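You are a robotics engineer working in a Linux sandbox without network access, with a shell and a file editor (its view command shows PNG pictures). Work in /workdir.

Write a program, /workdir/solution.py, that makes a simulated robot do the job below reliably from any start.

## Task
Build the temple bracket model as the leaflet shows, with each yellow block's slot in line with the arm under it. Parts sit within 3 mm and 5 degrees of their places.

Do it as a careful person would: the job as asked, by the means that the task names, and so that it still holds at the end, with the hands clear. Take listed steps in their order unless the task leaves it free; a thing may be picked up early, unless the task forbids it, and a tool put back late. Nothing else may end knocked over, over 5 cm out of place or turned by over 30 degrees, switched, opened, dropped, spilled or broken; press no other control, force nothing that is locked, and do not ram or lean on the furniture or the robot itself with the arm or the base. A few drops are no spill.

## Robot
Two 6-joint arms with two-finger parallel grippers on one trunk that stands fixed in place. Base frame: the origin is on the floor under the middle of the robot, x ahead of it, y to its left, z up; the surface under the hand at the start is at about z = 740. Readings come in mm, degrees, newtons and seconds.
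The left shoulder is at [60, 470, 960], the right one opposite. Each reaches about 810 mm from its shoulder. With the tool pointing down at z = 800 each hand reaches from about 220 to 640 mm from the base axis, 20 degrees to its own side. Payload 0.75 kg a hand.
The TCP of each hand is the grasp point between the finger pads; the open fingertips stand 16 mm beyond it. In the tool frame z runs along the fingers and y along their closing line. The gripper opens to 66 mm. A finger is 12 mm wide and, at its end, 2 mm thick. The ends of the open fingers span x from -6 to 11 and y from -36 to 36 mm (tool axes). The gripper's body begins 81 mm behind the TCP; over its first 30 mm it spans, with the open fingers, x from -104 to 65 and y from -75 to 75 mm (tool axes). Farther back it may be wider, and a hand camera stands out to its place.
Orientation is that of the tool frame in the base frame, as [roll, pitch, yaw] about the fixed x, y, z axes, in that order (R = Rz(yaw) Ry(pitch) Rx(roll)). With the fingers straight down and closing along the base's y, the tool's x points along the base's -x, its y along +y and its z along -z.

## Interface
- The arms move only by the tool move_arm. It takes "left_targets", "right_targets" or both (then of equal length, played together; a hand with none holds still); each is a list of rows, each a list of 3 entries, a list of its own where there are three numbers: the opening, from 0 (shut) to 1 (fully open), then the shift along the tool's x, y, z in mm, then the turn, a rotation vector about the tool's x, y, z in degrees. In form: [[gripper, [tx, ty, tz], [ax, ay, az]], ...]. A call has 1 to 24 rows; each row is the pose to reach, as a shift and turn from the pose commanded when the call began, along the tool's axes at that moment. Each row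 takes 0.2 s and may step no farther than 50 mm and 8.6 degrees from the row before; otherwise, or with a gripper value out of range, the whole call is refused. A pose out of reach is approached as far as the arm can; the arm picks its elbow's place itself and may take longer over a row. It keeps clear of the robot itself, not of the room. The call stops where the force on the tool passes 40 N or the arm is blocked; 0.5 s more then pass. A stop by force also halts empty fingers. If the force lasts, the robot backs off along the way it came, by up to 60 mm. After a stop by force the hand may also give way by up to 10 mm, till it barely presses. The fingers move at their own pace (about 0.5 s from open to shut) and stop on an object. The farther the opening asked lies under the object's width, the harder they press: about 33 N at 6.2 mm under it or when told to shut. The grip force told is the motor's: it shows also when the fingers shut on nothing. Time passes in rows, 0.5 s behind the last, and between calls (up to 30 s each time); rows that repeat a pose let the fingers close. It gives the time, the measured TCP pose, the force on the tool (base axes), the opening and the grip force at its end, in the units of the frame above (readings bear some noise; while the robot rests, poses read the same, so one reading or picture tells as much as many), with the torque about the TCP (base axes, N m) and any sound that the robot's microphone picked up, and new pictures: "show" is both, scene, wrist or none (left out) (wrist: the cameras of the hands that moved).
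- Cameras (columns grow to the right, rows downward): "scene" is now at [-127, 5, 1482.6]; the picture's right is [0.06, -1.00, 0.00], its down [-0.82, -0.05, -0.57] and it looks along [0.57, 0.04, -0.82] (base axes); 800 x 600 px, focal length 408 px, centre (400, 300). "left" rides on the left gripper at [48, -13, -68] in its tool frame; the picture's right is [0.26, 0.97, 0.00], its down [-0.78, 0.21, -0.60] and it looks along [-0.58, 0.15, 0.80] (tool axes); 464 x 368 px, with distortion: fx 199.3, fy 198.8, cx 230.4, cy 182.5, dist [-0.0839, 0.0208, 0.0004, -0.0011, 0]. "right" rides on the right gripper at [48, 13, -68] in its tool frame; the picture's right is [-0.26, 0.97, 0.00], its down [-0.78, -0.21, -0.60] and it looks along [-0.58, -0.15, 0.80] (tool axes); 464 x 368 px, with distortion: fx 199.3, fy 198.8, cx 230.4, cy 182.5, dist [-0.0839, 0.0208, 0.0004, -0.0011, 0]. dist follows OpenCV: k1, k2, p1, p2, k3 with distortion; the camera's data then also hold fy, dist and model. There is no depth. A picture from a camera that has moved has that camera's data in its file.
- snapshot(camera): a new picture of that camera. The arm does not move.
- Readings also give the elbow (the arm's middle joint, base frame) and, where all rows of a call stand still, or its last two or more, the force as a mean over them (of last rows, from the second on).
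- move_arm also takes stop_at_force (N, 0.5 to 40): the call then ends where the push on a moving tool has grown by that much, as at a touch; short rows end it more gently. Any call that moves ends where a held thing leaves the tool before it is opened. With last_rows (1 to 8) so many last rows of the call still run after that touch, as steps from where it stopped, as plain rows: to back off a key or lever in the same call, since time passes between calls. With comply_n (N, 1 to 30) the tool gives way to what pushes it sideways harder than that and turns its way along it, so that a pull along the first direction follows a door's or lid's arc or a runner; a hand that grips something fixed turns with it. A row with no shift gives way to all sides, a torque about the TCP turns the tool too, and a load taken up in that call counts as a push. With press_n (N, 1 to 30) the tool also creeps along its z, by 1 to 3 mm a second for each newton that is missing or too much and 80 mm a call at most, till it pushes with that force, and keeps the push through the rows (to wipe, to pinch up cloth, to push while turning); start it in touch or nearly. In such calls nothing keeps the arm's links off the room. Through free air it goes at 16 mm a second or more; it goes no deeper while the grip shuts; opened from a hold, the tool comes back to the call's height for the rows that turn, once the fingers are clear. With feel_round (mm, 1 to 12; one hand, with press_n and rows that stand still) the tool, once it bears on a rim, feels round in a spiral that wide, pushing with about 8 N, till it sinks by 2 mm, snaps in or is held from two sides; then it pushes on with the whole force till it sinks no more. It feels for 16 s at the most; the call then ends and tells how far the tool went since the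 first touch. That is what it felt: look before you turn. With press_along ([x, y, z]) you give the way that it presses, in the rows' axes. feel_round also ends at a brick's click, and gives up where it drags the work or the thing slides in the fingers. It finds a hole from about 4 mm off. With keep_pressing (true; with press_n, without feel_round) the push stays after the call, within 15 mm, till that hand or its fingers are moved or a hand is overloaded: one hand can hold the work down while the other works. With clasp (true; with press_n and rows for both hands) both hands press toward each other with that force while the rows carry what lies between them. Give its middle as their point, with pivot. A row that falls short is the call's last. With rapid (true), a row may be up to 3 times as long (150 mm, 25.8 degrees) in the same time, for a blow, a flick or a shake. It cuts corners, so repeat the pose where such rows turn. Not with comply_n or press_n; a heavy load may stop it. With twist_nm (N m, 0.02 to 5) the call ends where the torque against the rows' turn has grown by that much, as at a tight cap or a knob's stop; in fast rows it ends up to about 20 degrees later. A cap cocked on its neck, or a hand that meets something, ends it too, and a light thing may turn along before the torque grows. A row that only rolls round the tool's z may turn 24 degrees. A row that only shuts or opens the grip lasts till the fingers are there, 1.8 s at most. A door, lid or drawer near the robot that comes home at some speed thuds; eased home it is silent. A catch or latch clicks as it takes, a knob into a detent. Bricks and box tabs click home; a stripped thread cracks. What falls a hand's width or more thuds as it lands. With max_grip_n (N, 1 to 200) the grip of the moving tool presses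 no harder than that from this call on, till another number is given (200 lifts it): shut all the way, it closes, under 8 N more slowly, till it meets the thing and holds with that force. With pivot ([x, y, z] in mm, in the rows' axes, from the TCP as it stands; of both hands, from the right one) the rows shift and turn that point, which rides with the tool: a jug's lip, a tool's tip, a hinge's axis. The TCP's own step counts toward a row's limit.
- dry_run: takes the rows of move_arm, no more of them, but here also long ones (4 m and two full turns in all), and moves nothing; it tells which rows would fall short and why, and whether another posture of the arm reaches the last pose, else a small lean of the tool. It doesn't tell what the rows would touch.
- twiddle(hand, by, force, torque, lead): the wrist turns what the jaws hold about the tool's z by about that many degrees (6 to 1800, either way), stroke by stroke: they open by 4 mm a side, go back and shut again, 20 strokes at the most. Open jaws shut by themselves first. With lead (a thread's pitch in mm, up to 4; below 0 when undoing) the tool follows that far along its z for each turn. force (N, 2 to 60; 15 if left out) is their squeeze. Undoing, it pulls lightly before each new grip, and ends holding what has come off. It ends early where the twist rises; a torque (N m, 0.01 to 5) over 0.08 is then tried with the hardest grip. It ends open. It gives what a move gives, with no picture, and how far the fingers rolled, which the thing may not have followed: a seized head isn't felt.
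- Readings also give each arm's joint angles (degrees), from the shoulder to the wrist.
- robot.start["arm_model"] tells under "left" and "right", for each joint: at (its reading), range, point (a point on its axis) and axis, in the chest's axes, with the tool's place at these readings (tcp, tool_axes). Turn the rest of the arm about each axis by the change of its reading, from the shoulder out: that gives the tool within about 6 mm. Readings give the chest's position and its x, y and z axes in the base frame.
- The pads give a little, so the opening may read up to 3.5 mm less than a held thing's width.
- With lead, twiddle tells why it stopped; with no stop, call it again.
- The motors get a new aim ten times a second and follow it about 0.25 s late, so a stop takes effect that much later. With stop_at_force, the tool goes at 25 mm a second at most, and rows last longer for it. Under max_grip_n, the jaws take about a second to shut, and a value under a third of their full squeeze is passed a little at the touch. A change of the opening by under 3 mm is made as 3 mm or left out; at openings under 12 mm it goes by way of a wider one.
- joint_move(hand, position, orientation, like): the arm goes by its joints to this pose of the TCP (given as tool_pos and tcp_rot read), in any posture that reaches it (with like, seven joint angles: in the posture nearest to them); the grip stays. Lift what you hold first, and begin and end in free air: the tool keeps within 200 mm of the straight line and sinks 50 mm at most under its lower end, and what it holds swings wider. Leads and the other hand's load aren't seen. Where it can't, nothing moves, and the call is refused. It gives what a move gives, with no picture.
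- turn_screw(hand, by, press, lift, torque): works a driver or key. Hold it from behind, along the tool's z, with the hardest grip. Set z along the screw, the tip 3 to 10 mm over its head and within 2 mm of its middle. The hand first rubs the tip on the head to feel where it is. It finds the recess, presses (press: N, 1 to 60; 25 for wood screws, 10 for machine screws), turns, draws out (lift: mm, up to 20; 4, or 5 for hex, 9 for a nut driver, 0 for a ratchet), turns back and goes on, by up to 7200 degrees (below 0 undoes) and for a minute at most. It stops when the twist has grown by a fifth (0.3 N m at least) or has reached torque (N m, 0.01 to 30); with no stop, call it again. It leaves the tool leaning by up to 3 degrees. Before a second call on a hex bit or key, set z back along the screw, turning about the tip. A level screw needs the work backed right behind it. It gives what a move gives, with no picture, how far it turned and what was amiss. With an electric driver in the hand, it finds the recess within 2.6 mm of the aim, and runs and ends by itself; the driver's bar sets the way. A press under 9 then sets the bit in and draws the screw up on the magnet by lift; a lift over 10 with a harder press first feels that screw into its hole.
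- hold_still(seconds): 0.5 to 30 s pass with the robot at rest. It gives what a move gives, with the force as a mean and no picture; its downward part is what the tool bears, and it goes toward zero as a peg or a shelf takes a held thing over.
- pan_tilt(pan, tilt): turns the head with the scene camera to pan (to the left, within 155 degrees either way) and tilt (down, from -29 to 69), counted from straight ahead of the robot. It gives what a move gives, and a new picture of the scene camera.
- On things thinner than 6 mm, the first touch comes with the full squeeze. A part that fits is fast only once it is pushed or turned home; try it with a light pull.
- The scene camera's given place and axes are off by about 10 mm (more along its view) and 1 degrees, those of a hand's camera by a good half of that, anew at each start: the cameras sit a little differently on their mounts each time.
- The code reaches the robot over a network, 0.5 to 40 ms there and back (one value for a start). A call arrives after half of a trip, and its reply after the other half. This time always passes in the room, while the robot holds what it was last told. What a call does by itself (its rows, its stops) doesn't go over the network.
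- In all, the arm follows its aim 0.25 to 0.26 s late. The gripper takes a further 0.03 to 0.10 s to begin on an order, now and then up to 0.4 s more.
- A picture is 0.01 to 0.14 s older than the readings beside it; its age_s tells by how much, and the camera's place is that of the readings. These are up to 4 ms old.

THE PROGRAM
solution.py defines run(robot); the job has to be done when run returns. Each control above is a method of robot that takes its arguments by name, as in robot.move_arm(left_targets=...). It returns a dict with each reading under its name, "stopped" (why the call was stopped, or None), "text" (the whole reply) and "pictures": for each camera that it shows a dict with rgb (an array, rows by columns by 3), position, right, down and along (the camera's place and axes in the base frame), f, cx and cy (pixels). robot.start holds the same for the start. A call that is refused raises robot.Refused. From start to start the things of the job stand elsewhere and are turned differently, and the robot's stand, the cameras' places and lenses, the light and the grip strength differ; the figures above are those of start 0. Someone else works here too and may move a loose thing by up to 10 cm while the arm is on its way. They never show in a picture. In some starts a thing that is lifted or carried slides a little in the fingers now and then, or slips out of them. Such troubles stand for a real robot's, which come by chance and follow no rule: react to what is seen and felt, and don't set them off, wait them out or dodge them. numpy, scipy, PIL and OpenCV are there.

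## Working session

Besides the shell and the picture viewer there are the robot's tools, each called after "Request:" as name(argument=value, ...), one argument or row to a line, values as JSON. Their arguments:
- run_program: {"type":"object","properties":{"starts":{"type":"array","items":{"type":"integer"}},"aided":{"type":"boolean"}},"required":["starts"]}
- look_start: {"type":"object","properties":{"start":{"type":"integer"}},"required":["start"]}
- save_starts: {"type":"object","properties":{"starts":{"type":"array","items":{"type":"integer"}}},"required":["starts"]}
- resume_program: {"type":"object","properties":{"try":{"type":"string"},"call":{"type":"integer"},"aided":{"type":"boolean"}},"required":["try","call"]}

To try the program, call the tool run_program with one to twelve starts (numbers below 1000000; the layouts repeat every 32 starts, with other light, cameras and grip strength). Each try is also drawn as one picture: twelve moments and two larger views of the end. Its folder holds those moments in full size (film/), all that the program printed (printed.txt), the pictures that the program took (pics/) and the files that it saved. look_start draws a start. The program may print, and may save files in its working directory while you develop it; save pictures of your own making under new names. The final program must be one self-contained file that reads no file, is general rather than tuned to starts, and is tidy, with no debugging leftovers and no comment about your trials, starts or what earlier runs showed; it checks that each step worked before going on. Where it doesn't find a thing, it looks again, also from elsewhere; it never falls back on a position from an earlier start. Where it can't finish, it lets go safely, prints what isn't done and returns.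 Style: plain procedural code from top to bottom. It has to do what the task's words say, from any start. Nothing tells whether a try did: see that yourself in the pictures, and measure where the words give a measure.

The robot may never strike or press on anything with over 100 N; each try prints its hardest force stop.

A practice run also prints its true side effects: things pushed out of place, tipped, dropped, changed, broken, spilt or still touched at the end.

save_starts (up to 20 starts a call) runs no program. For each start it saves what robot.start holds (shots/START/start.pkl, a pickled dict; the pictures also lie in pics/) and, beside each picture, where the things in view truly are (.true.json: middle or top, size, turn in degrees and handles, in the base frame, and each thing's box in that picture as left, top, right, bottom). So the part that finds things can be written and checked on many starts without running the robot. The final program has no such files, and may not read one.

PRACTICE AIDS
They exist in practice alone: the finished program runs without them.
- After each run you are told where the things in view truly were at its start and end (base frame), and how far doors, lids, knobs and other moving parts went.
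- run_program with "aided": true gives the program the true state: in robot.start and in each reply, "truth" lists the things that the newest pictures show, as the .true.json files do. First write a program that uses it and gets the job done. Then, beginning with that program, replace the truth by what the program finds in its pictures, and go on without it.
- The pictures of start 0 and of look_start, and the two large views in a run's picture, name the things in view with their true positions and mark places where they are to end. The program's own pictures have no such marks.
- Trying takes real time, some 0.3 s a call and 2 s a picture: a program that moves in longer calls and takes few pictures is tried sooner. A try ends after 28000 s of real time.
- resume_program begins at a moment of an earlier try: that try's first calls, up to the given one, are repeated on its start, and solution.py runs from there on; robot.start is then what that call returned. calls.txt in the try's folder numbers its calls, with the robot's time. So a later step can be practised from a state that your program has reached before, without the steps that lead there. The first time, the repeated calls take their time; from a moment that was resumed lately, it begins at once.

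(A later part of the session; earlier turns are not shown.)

View /workdir/pics/a.png

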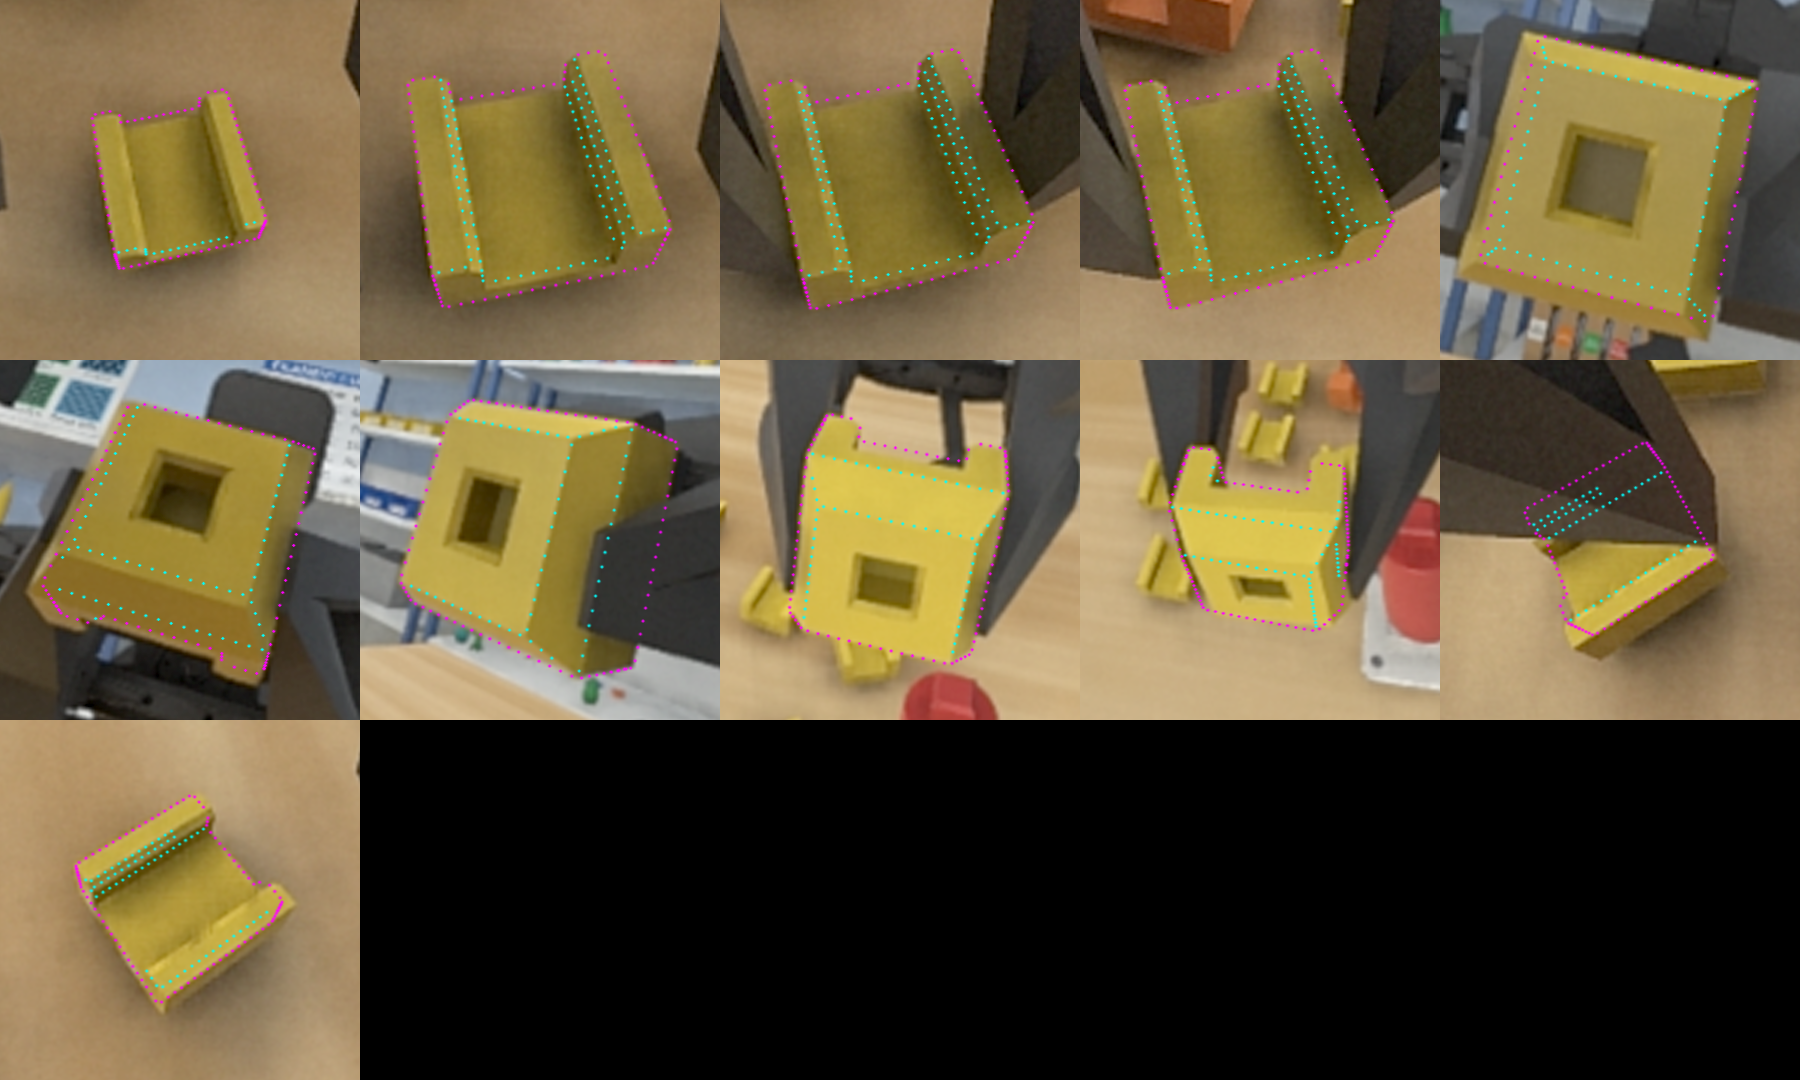

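```bash
cd /workdir; ls; ls dev runs; cat dev/v0.py
```

```text
dev
pics
runs
shots
solution.py
start0
dev:
cad.py
head0.py
kin.py
m2.py
mont.py
t1.py
t2.py
t3.py
t4.py
t5.py
t6.py
v0.py
views.pkl

runs:
002_start1
003_start0
004_start0
005_start0
006_start0
007_start0
008_start0
008_start1
008_start12
008_start13
008_start16
008_start18
008_start19
008_start2
008_start4
008_start7
008_start8
008_start9
import numpy as np, cv2
from scipy.spatial import ConvexHull
from scipy.spatial.transform import Rotation

def turn(v): return cv2.Rodrigues(np.radians(np.array(v,float)))[0]
def turn_of(R): return Rotation.from_matrix(R[:3,:3]).as_rotvec(degrees=True)
def pose(p=(0,0,0),R=(0,0,0)):
    T=np.eye(4); T[:3,3]=p; T[:3,:3]=turn(R) if np.ndim(R)==1 else R; return T
def inv(T): return pose(-T[:3,:3].T@T[:3,3],T[:3,:3].T)
def put(T,X): return np.asarray(X,float)@T[:3,:3].T+T[:3,3]
def six(T): return np.r_[T[:3,3],turn_of(T)]
def unsix(d): return pose(d[:3],d[3:])

def loft(*levels):
    pts=[]
    for z,*r in levels:
        x0,x1,y0,y1=(-r[0],r[0],-r[0],r[0]) if len(r)==1 else r
        pts+=[(x0,y0,z),(x1,y0,z),(x1,y1,z),(x0,y1,z)]
    return np.array(pts,float)
def extrude(outline,half): return np.array([(x,y,z) for y in (-half,half) for x,z in outline],float)
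def ring(n,*levels):
    a=np.arange(n)*2*np.pi/n
    return np.vstack([np.c_[r*np.cos(a),r*np.sin(a),0*a+z] for z,r in levels])
def around(piece,n): return [piece@turn([0,0,360/n*k]).T for k in range(n)]
def solid(pieces,pitch=1.5):
    planes,I,J,W=[],[],[],[]; o=0
    for V in pieces:
        eq=ConvexHull(V).equations
        eq=eq[np.unique(eq.round(4),axis=0,return_index=True)[1]]
        planes.append(eq)
        on=(abs(V@eq[:,:3].T+eq[:,3])<1e-3).astype(int)
        for i,j in zip(*np.nonzero(np.triu(on@on.T,1)>=2)):
            n=int(np.linalg.norm(V[i]-V[j])/pitch)
            I+=[i+o]*n; J+=[j+o]*n; W+=list((np.arange(n)+.5)/max(n,1))
        o+=len(V)
    V=np.vstack(pieces); I=np.array(I);J=np.array(J);W=np.array(W)[:,None]
    D=V[J]-V[I]
    return dict(planes=planes,points=V[I]+W*D,along=D/np.linalg.norm(D,axis=1)[:,None],V=V,I=I,J=J,W=W,
                low=V.min(0),high=V.max(0))

def project(pic,X):
    x,y=X[...,0]/X[...,2],X[...,1]/X[...,2]
    k1,k2,p1,p2=pic['dist'][:4] if 'dist' in pic else (0,0,0,0)
    r=x*x+y*y; s=1+k1*np.minimum(r,3)+k2*np.minimum(r,3)**2
    return np.stack([(x*s+2*p1*x*y+p2*(r+2*x*x))*pic['f']+pic['cx'],(y*s+p1*(r+2*y*y)+2*p2*x*y)*pic.get('fy',pic['f'])+pic['cy']],-1)
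def rays(pic,uv):
    K=np.array([[pic['f'],0,pic['cx']],[0,pic.get('fy',pic['f']),pic['cy']],[0,0,1]])
    xy=cv2.undistortPointsIter(np.array(uv,float).reshape(-1,1,2),K,np.array(pic.get('dist',np.zeros(5)),float),None,None,(3,20,1e-6))[:,0]
    return np.c_[xy,np.ones(len(xy))]
def cast(bodies,dirs):
    """bodies: (shape,T cam<-body,colour)"""
    depth=np.full(len(dirs),1e4); who=np.full(len(dirs),-1); normal=np.zeros((len(dirs),3))
    for b,(shape,T,_) in enumerate(bodies):
        o=inv(T)[:3,3]; d=dirs@T[:3,:3]+1e-9
        a,c=(shape['low']-o)/d,(shape['high']-o)/d
        near=np.nonzero(np.minimum(a,c).max(1)<np.maximum(a,c).min(1))[0]
        if not len(near): continue
        d=d[near]
        for eq in shape['planes']:
            rate=d@eq[:,:3].T; t=-(eq[:,:3]@o+eq[:,3])/rate
            tin=np.where(rate<0,t,-1e9); face=tin.argmax(1); tin=tin.max(1)
            hit=(tin<np.where(rate>0,t,1e9).min(1))&(tin>1)&(tin<depth[near])
            i=near[hit]; depth[i]=tin[hit]; who[i]=b; normal[i]=eq[face[hit],:3]@T[:3,:3].T
    return depth,who,normal
def cam_pose(pic): return pose(pic['position'],Rotation.from_matrix(np.c_[pic['right'],pic['down'],pic['along']]).as_matrix())

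CL=['yellow','orange','red','green','blue','grey','dark','none']
def classes(pic):
    if 'cls' in pic: return pic['cls']
    f=cv2.GaussianBlur(pic['rgb'].astype('f4'),(0,0),.6)
    hsv=cv2.cvtColor(f/255,cv2.COLOR_RGB2HSV); h,s,v=hsv[...,0],hsv[...,1],hsv[...,2]*255
    h=np.where(h>300,h-360,h)
    up=lambda x,a,w:np.clip((x-a)/w+.5,0,1)
    lit=up(s*v,16,10)
    c=[up(h,41,6)*up(-h,-70,10)*up(s,.62,.15)*lit, up(h,9,4)*up(-h,-26,5)*up(s,.66,.12)*lit, up(-h,-10,4)*up(h,-30,10)*up(s,.5,.15)*lit,
       up(h,80,15)*up(-h,-165,15)*up(s,.35,.15)*lit, up(h,205,10)*up(-h,-255,15)*up(s,.45,.15)*lit, up(-s,-.27,.14)*up(v,62,16), up(-v,-62,16)*up(-s*v,-22,10)]
    c.append(np.zeros_like(h))
    pic['cls']=np.stack(c,0).astype('f4'); pic['flt']=pic['rgb'].astype('f4')
    return pic['cls']
def sample(im,uv): return cv2.remap(im,uv[...,0].astype('f4'),uv[...,1].astype('f4'),cv2.INTER_LINEAR,borderMode=cv2.BORDER_REPLICATE)

def visible_edges(pic,bodies,n_own):
    """edge samples of the first n_own bodies"""
    P=np.vstack([put(T,s['points']) for s,T,_ in bodies[:n_own]]); D=np.vstack([s['along']@T[:3,:3].T for s,T,_ in bodies[:n_own]])
    own=np.concatenate([[b]*len(bodies[b][0]['points']) for b in range(n_own)]); idx=np.concatenate([np.arange(len(b[0]['points'])) for b in bodies[:n_own]])
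    H,W=pic['rgb'].shape[:2]
    uv=project(pic,P/np.c_[np.ones((len(P),2)),np.where(P[:,2]>5,1,np.nan)])
    ok=(uv[:,0]>3)&(uv[:,0]<W-4)&(uv[:,1]>3)&(uv[:,1]<H-4)
    P,D,own,idx=P[ok],D[ok],own[ok],idx[ok]
    r=P/P[:,2:]; t=(D-r*D[:,2:])[:,:2]; L=np.linalg.norm(t,axis=1)+1e-9
    n=np.c_[-t[:,1],t[:,0],0*L]/L[:,None]/pic['f']
    d,w,nn=[a.reshape((2,len(P))+a.shape[1:]) for a in cast(bodies,np.vstack([r-.03*n,r+.03*n]))]
    gap=d-P[:,2]
    ok=(gap.min(0)>-.4)&(((abs(gap)<.6)&(w==own)).any(0))&((w[0]!=w[1])|((nn[0]*nn[1]).sum(1)<.9)|(gap.max(0)>2))&(L>.25)
    P,D,own,idx,r,n,w,nn,L=P[ok],D[ok],own[ok],idx[ok],r[ok],n[ok],w[:,ok],nn[:,ok],L[ok]
    d2,w2,nn2=[a.reshape((2,len(P))+a.shape[1:]) for a in cast(bodies,np.vstack([r-2.2*n,r+2.2*n]))]
    col=np.array([CL.index(b[2]) for b in bodies]+[7])
    side=col[w]
    clean=((w2==w)&(((nn*nn2).sum(2)>.9)|(w<0))).all(0)
    outline=(side[0]!=side[1])&(col[w2]==side).all(0)
    ok=outline|clean
    return dict(P=P[ok],D=D[ok],own=own[ok],idx=idx[ok],side=side[:,ok],outline=outline[ok],clean=clean[ok],nn=nn[:,ok],L=L[ok])
def find_edges(pic,E,P,D,reach):
    cls=classes(pic)
    uv=project(pic,P); t=project(pic,P+.05*D)-uv; t/=np.linalg.norm(t,axis=1)[:,None]+1e-9
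    n=np.c_[-t[:,1],t[:,0]]
    s=np.arange(-reach-3,reach+3.01,.5)
    G=uv[:,None]+s[None,:,None]*n[:,None]
    I=sum(sample(pic['flt'],G+k*t[:,None]) for k in (-1.3,0,1.3))/3
    g=np.linalg.norm(I[:,3:-1]-I[:,1:-3]+I[:,4:]-I[:,:-4],axis=2)[:,4:-4]/2
    s=s[6:-6]
    pr=np.zeros((2,)+G.shape[:2],'f4')
    for k in (0,1):
        for c in np.unique(E['side'][k]):
            m=E['side'][k]==c; pr[k,m]=sample(cls[c],G[m])
    a0,a1,b0,b1=pr[0,:,2:-10],pr[0,:,10:-2],pr[1,:,2:-10],pr[1,:,10:-2]
    free=E['side']==7
    fit=np.where(E['outline'][:,None],np.where(free[0][:,None],1,a0*(1-.8*a1))*np.where(free[1][:,None],1,b1*(1-.8*b0)),a0*b1)
    peak=np.pad((g[:,1:-1]>=g[:,2:])&(g[:,1:-1]>g[:,:-2]),((0,0),(1,1)))
    score=peak*fit*g/(g+25)*np.exp(-.7*(s/reach)**2)
    k=np.clip(score.argmax(1),1,len(s)-2); i=np.arange(len(k))
    a,b,c=g[i,k-1],g[i,k],g[i,k+1]
    off=s[k]+np.clip(.25*(a-c)/np.minimum(a-2*b+c,-1e-6),-.3,.3)
    w=np.where(score.max(1)>0,fit[i,k]*b*b/(b*b+14**2),0)
    return uv,n,off,w
def fit(pic,group,T,sigma,others=(),reaches=(12,8,5,3,2,2),T0=None,ret=False):
    """group: bodies in the group's frame; T cam<-group"""
    T0=T if T0 is None else T0
    prior=np.diag(1/np.array(sigma,float)**2)
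    for it,reach in enumerate(reaches):
        E=visible_edges(pic,[(s,T@B,c) for s,B,c in group]+list(others),len(group))
        if len(E['P'])<8: return (T,0,None,None) if ret else (T,0)
        uv,n,off,w=find_edges(pic,E,E['P'],E['D'],reach)
        if reach>3: w=w*E['outline']
        w=w*E['L'].clip(0,1)*np.minimum(1,100/E['P'][:,2])
        X=put(inv(T),E['P']); goal=uv+n*off[:,None]
        for inner in range(4):
            u=project(pic,put(T,X)); res=((goal-u)*n).sum(1)
            J=np.stack([((project(pic,put(T@unsix(.02*e),X))-u)*n).sum(1)/.02 for e in np.eye(6)],1)
            scale=max(.35,reach/(3+1.5*inner))
            ww=w/(1+(res/scale)**2)**1.5/scale**2*.15
            Hs=J.T@(J*ww[:,None])+prior
            T=T@unsix(np.linalg.solve(Hs,J.T@(ww*res)-prior@six(inv(T0)@T)))
    q=((w>.05)*(abs(res)<.8))[E['outline']].mean() if E['outline'].any() else 0
    if ret: return T,q,np.sqrt(np.diag(np.linalg.inv(Hs))),dict(E=E,X=X,goal=goal,n=n,w=ww,res=res)
    return T,q
def slide(pic,group,T,others=(),reach=40,step=2):
    cls=classes(pic);H,W=cls.shape[1:]
    U=np.stack(np.meshgrid(np.arange(0,W,step),np.arange(0,H,step)),-1)
    bodies=[(s,T@B,c) for s,B,c in group]
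    d,w,_=cast(bodies,rays(pic,U.reshape(-1,2))); w=w.reshape(U.shape[:2])
    if (w>=0).sum()<5: return T,0
    col=np.array([CL.index(b[2]) for b in bodies]+[7])[w]; m=reach//step; tot=0
    for c in np.unique(col[w>=0]):
        a=(col==c).astype('f4'); t=a-.6*(cv2.dilate(a,np.ones((7,7)))-a)
        im=np.pad((cls[c]+(.35*cls[6] if c!=6 else 0))[::step,::step],m,constant_values=.3)
        tot=tot+cv2.matchTemplate(im,t,cv2.TM_CCORR)
    tot=tot/(w>=0).sum(); yy,xx=np.mgrid[-m:m+1,-m:m+1]; tot=tot-.1*(xx*xx+yy*yy)/m/m
    j,i=np.unravel_index(tot.argmax(),tot.shape)
    c=U[w>=0].mean(0); a,b=rays(pic,[c,c+step*np.array([i-m,j-m])]); z=np.median(d[w.ravel()>=0])
    return pose((b-a)*z)@T,tot.max()
def draw(pic,bodies,n=None,zoom=3,box=None,info=None):
    im=cv2.resize(pic['rgb'],None,fx=zoom,fy=zoom,interpolation=cv2.INTER_CUBIC)
    im=(255*(im/255.)**.7).astype('u1')
    P=np.vstack([put(T,s['points']) for s,T,_ in bodies[:n]]);P=P[P[:,2]>5]
    E=visible_edges(pic,bodies,n or len(bodies))
    d,_,_=cast(bodies,P/P[:,2:])
    uv=project(pic,E['P'])
    for (u,v),o in zip(uv,E['outline']): cv2.circle(im,(int(((u+.5)*zoom-.5)*16),int(((v+.5)*zoom-.5)*16)),14,(255,0,255) if o else (0,255,255),-1,cv2.LINE_AA,4)
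    if box:
        c=((uv.max(0)+uv.min(0))/2*zoom) if len(uv) else (200,200)
        im=cv2.getRectSubPix(im,(box,box),(float(c[0]),float(c[1])))
    return im
```

```bash
cd /workdir; cat dev/cad.py; cat dev/t5.py; cat dev/t6.py; cat dev/head0.py; cat dev/kin.py; cat dev/m2.py; cat dev/mont.py
```

```text
from v0 import *
PAR=dict(
 block=dict(b=10.5,h1=6,h2=12,s=8.5,c=1,top=18,w=14),
 cap=dict(b=18,h1=10,h2=19,s=8.5,c=1.2,top=29,w=24),
 col=dict(r0=17,r1=17,a=9,ca=1,z0=14,z1=78,t=7,ct=1.2,top=88),
 arm=dict(w=8,h=22,n=8.4,c=1,nd=11,peg=8,p=3,cp=1,ph=4,e0=22,e1=12,z1=2,e2=5,z2=6,z3=12),
 base=dict(w=50,r=4,h=8,p0=30,p1=23,top=28,s=9.5,c=1.2,d=15),
)
def block(b,h1,h2,s,c,top,w):
    return [loft((0,b),(h1,w),(h2,w))]+around(loft((h2,-w,w,s,w),(top-c,-w,w,s,w),(top,-w,w,s+c,w)),2)
def cap(b,h1,h2,s,c,top,w):
    return [loft((0,b),(h1,w),(h2,w))]+around(loft((h2,s,w,s,w),(top-c,s,w,s,w),(top,s+c,w,s+c,w)),4)
def col(r0,r1,a,ca,z0,z1,t,ct,top):
    return [loft((0,a-ca),(ca,a),(z0,a)),ring(32,(z0,r0),(z1,r1)),loft((z1,t),(top-ct,t),(top,t-ct))]
def arm(L,up,w,h,n,c,nd,peg,p,cp,ph,e0,e1,z1,e2,z2,z3):
    end=[(L-e0,0),(L-e1,z1),(L-e2,z2),(L,z3),(L,h)]
    half=end+([(n+c,h),(n,h-c),(n,0)] if up else [(n,h),(n,c),(n+c,0)])
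    return around(extrude(half,w),2)+[loft((0 if up else nd,-n,n,-w,w),(h-nd if up else h,-n,n,-w,w))]+around(loft((h,p),(h+ph-cp,p),(h+ph,p-cp))+[L-peg,0,0],2)
def base(w,r,h,p0,p1,top,s,c,d):
    k=r*.293
    plate=np.vstack(around(np.array([(x,y,z) for z in (0,h) for x,y in ((w,w-r),(w-k,w-k),(w-r,w))]),4))
    return [plate]+around(np.array([(a,sg*a,z) for sg in (-1,1) for a,z in ((p0,h),(p1,top),(s+c,top),(s,top-c),(s,h))]),4)+[loft((h,s),(top-d,s))]
def pieces(name,P=None):
    P=P or PAR
    if ' ' in name:
        L={'short':52,'middle':84,'long':116}[name.split()[0]]
        return arm(L,'blue' in name,**P['arm'])
    return globals()[name](**P[name])
COL=dict(block='yellow',cap='orange',col='red',base='grey')
def colour(n): return COL.get(n) or n.split()[1]
TN={'bearing block':'block','capital block':'cap','red column':'col'}
def tpose(t): return TN.get(t['name'],t['name'][:-4]),pose(t['centre'][:2]+[t['foot_top_z'][0]],[0,0,t['yaw']])
import sys,time; sys.path.insert(0,'dev')
from m2 import *
from cad import *
from kin import rpy
np.set_printoptions(precision=2,suppress=True,linewidth=200)
def tool(r,h): return pose(r[h+'_tool_pos'],rpy(r[h+'_tcp_rot']))
views=[]
P7=pics('runs/007_start0');P3=pics('runs/003_start0')
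src={'blk':('block',[437,-321,740],-68),'cap':('cap',[401,-238,740],-98),'col':('col',[370,-95,745],-90),'green':('short green',[320,279,740],-75),'blue':('short blue',[310,70,740],-85)}
inh={}
for t,h,p,r in P7:
    k,what=t.split('_');name,c,yaw=src[k];W=pose(c,[0,0,yaw])
    if what=='shut': inh[k]=(h,inv(tool(r,h))@W)
    if what=='pres': continue
    if k in inh: W=tool(r,inh[k][0])@inh[k][1]
    views.append([name,p,inv(cam_pose(p))@W,t])
for t,h,p,r in P3:
    if t in('arm','cap','blk','col'):
        for x in r['truth']:
            name,W=tpose(x);T=inv(cam_pose(p))@W
            if T[2,3]>50 and np.linalg.norm(T[:3,3])<175 and abs(T[0,3]/T[2,3])<.45 and abs(T[1,3]/T[2,3])<.7: views.append([name,p,T,t])
    if t=='base': views.append(['base',p,inv(cam_pose(p))@pose([505,75,740]),t])
for s in (0,1,2,4,7,8,16,18,19):
    for t,h,p,r in pics(f'runs/008_start{s}'):
        if t=='base':
            c=np.array([(505,75),(455,25),(455,-75)][{0:0,4:0,19:0,2:2,8:2}.get(s,1)])
            views.append(['base',p,inv(cam_pose(p))@pose([*c,740]),t])
SH={n:solid(pieces(n)) for n in set(v[0] for v in views)}
t0=time.time()
for v in views:
    g=[(SH[v[0]],np.eye(4),colour(v[0]))]
    T,sc=slide(v[1],g,v[2],reach=50)
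    v[2],q=fit(v[1],g,T,[8,8,8,4,4,4]);v.append(q)
print(time.time()-t0,len(views))
pickle.dump(views,open('dev/views.pkl','wb'))
import sys; sys.path.insert(0,'dev')
from m2 import *
from cad import *
import json,os
if os.path.exists('dev/par.json'): PAR.update(json.load(open('dev/par.json')))
views=[v for v in pickle.load(open('dev/views.pkl','rb')) if any(k in v[0] for k in sys.argv[4:])]
print([(i,v[3],round(float(v[4]),2)) for i,v in enumerate(views)])
mont([draw(v[1],[(solid(pieces(v[0])),v[2],colour(v[0]))],zoom=float(sys.argv[2]),box=int(sys.argv[3])) for v in views],'pics/a.png',int(sys.argv[1]))
import numpy as np, pickle, time
from scipy.spatial.transform import Rotation as Rot
def rpy(a): return Rot.from_euler('xyz',a,degrees=True).as_matrix()
def rv(v): return Rot.from_rotvec(v,degrees=True).as_matrix()
def torv(R): return Rot.from_matrix(R).as_rotvec(degrees=True)
DOWN=np.diag([-1.,1,-1])
S={}
LOG=[]
def init(robot):
    S['r']=robot
    st=robot.start
    S['last']=st
    for h in ('left','right'):
        S[h]=dict(p=np.array(st[h+'_tool_pos'],float),R=rpy(st[h+'_tcp_rot']),g=min(1,st[h+'_grip_width']/66))
def note(tag,res):
    S['last']=res
    LOG.append((tag,{h:dict(S[h]) for h in ('left','right')},res))
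def meas(h):
    r=S['last']; return np.array(r[h+'_tool_pos'],float),rpy(r[h+'_tcp_rot'])
def go(h,p=None,R=None,g=None,show=None,step=40,ast=8,tag='',hold=0,**kw):
    c=S[h]
    p=c['p'] if p is None else np.array(p,float); R=c['R'] if R is None else R; g=c['g'] if g is None else g
    while True:
        d=c['R'].T@(p-c['p']); a=torv(c['R'].T@R)
        n=max(1,int(np.ceil(max(np.linalg.norm(d)/step,np.linalg.norm(a)/ast))))
        m=min(n,24-hold)
        rows=[[float(g),(d*k/n).tolist(),(a*k/n).tolist()] for k in range(1,m+1)]
        if m==n: rows+= [rows[-1]]*hold
        k=dict(kw)
        if show and m==n: k['show']=show
        res=S['r'].move_arm(**{h+'_targets':rows},**k)
        c['p']=c['p']+c['R']@(d*m/n); c['R']=c['R']@rv(a*m/n); c['g']=g
        note(tag,res)
        if m==n or res['stopped']: break
    mp,mR=meas(h)
    print(tag,h,'cmd',c['p'].round(1),'err',(mp-c['p']).round(1),torv(mR@c['R'].T).round(1),'F',res[h+'_ft_force'],'w',res[h+'_grip_width'],res['stopped'],'t',res['clock'])
    return res
def save(): pickle.dump(LOG,open('log.pkl','wb'))
def Rz(a): return rv([0,0,a])
def Ry(a): return rv([0,a,0])
def Rx(a): return rv([a,0,0])
def at(h,p,R,g=None,n=5,tol=1.5,show=False,tag='',**kw):
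    import io,contextlib
    p=np.array(p,float)
    with contextlib.redirect_stdout(io.StringIO()):
        r=go(h,p,R,g,tag='go',**kw)
        for i in range(n):
            if r['stopped']: break
            mp,mR=meas(h); e=p-mp; a=torv(R@mR.T)
            if np.linalg.norm(e)<tol and np.linalg.norm(a)<1: break
            r=go(h,S[h]['p']+e*.9,rv(a*.7)@S[h]['R'],tag='fix')
    mp,mR=meas(h)
    print(tag,h,p.round(1),'err',(mp-p).round(1),'w',r[h+'_grip_width'],r['stopped'])
    if show: snap(h,tag)
    return r
def snap(h,tag):
    s=S['r'].snapshot(camera=h); r=dict(S['last']); r['pictures']=s['pictures']; r['truth']=s.get('truth')
    LOG.append((tag,{h:dict(S[h]) for h in ('left','right')},r))
def frame(z,x):
    z=np.array(z,float);z/=np.linalg.norm(z);x=np.array(x,float);x-=z*(x@z);x/=np.linalg.norm(x)
    return np.c_[x,np.cross(z,x),z]
import numpy as np
from scipy.spatial.transform import Rotation as Rot
def rpy(a): return Rot.from_euler('xyz',a,degrees=True).as_matrix()
def rv(v): return Rot.from_rotvec(v,degrees=True).as_matrix()
def torv(R): return Rot.from_matrix(R).as_rotvec(degrees=True)
def fk(m,q):
    R=np.eye(3);t=np.zeros(3);J=[]
    for k,i in enumerate((0,1,3,4,5,6)):
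        a=R@np.array(m['axis'][i]);a/=np.linalg.norm(a);p=R@np.array(m['point'][i])+t
        J.append((a,p))
        D=rv(a*(q[k]-m['at'][i]));R=D@R;t=D@(t-p)+p
    tcp=R@np.array(m['tcp'])+t
    T=R@Rot.from_matrix(np.array(m['tool_axes']).T).as_matrix()
    Jm=np.array([np.r_[np.cross(a,tcp-p)*np.pi/180,a] for a,p in J]).T
    return tcp+[0,0,960],T,Jm
def ik(m,p,R,q):
    q=np.array(q,float)
    for _ in range(30):
        a,T,J=fk(m,q);e=np.r_[p-a,torv(R@T.T)]
        d=np.linalg.solve(J,e);q+=d/max(1,abs(d).max()/10)
        if abs(d).max()<1e-5:break
    return q
def q6(r,h): return np.array(r[h+'_joint angles'])[[0,1,3,4,5,6]]
import sys,pickle; sys.path.insert(0,'dev')
from mont import mont
import numpy as np,cv2
def pics(run,f=lambda t:True):
    return [(t,h,p,r) for t,c,r in pickle.load(open(run+'/log.pkl','rb')) for h,p in r.get('pictures',{}).items() if f(t)]
if __name__=='__main__':
    P=pics(sys.argv[1],lambda t:any(k in t for k in sys.argv[5:]))
    crop=eval(sys.argv[4])
    mont([p['rgb'] for t,h,p,r in P],'pics/a.png',int(sys.argv[2]),float(sys.argv[3]),True,crop)
import sys
from PIL import Image, ImageDraw
def mont(files,out,cols=3,scale=1.0,rot=True,crop=None):
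    ims=[]
    for f in files:
        im=Image.open(f).convert('RGB') if isinstance(f,str) else Image.fromarray(f)
        if crop: im=im.crop(crop)
        if rot: im=im.rotate(180)
        im=im.resize((int(im.width*scale),int(im.height*scale)),Image.BICUBIC)
        if isinstance(f,str): ImageDraw.Draw(im).text((2,2),f.split('/')[-1],fill=(0,255,255))
        ims.append(im)
    w=max(i.width for i in ims);h=max(i.height for i in ims)
    W=Image.new('RGB',(w*cols,h*((len(ims)+cols-1)//cols)))
    for i,im in enumerate(ims): W.paste(im,((i%cols)*w,(i//cols)*h))
    W.save(out)
if __name__=='__main__':
    mont(sys.argv[5:],sys.argv[1],int(sys.argv[2]),float(sys.argv[3]),int(sys.argv[4]))
```

```bash
cd /workdir; python3 dev/t6.py 4 3 400 cap col
```

```text
[(0, 'cap_above', 0.86), (1, 'cap_open', 0.88), (2, 'cap_shut', 0.87), (3, 'cap_held', 0.87), (4, 'cap_under', 0.86), (5, 'cap_under', 0.55), (6, 'cap_under', 0.53), (7, 'cap_under', 0.68), (8, 'cap_under', 0.63), (9, 'col_above', 0.57), (10, 'col_open', 0.53), (11, 'col_shut', 0.44), (12, 'col_held', 0.53), (13, 'col_under', 0.95), (14, 'col_under', 0.36), (15, 'col_under', 0.44), (16, 'col_under', 0.38), (17, 'col_under', 0.56), (18, 'cap', 0.81)]
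```

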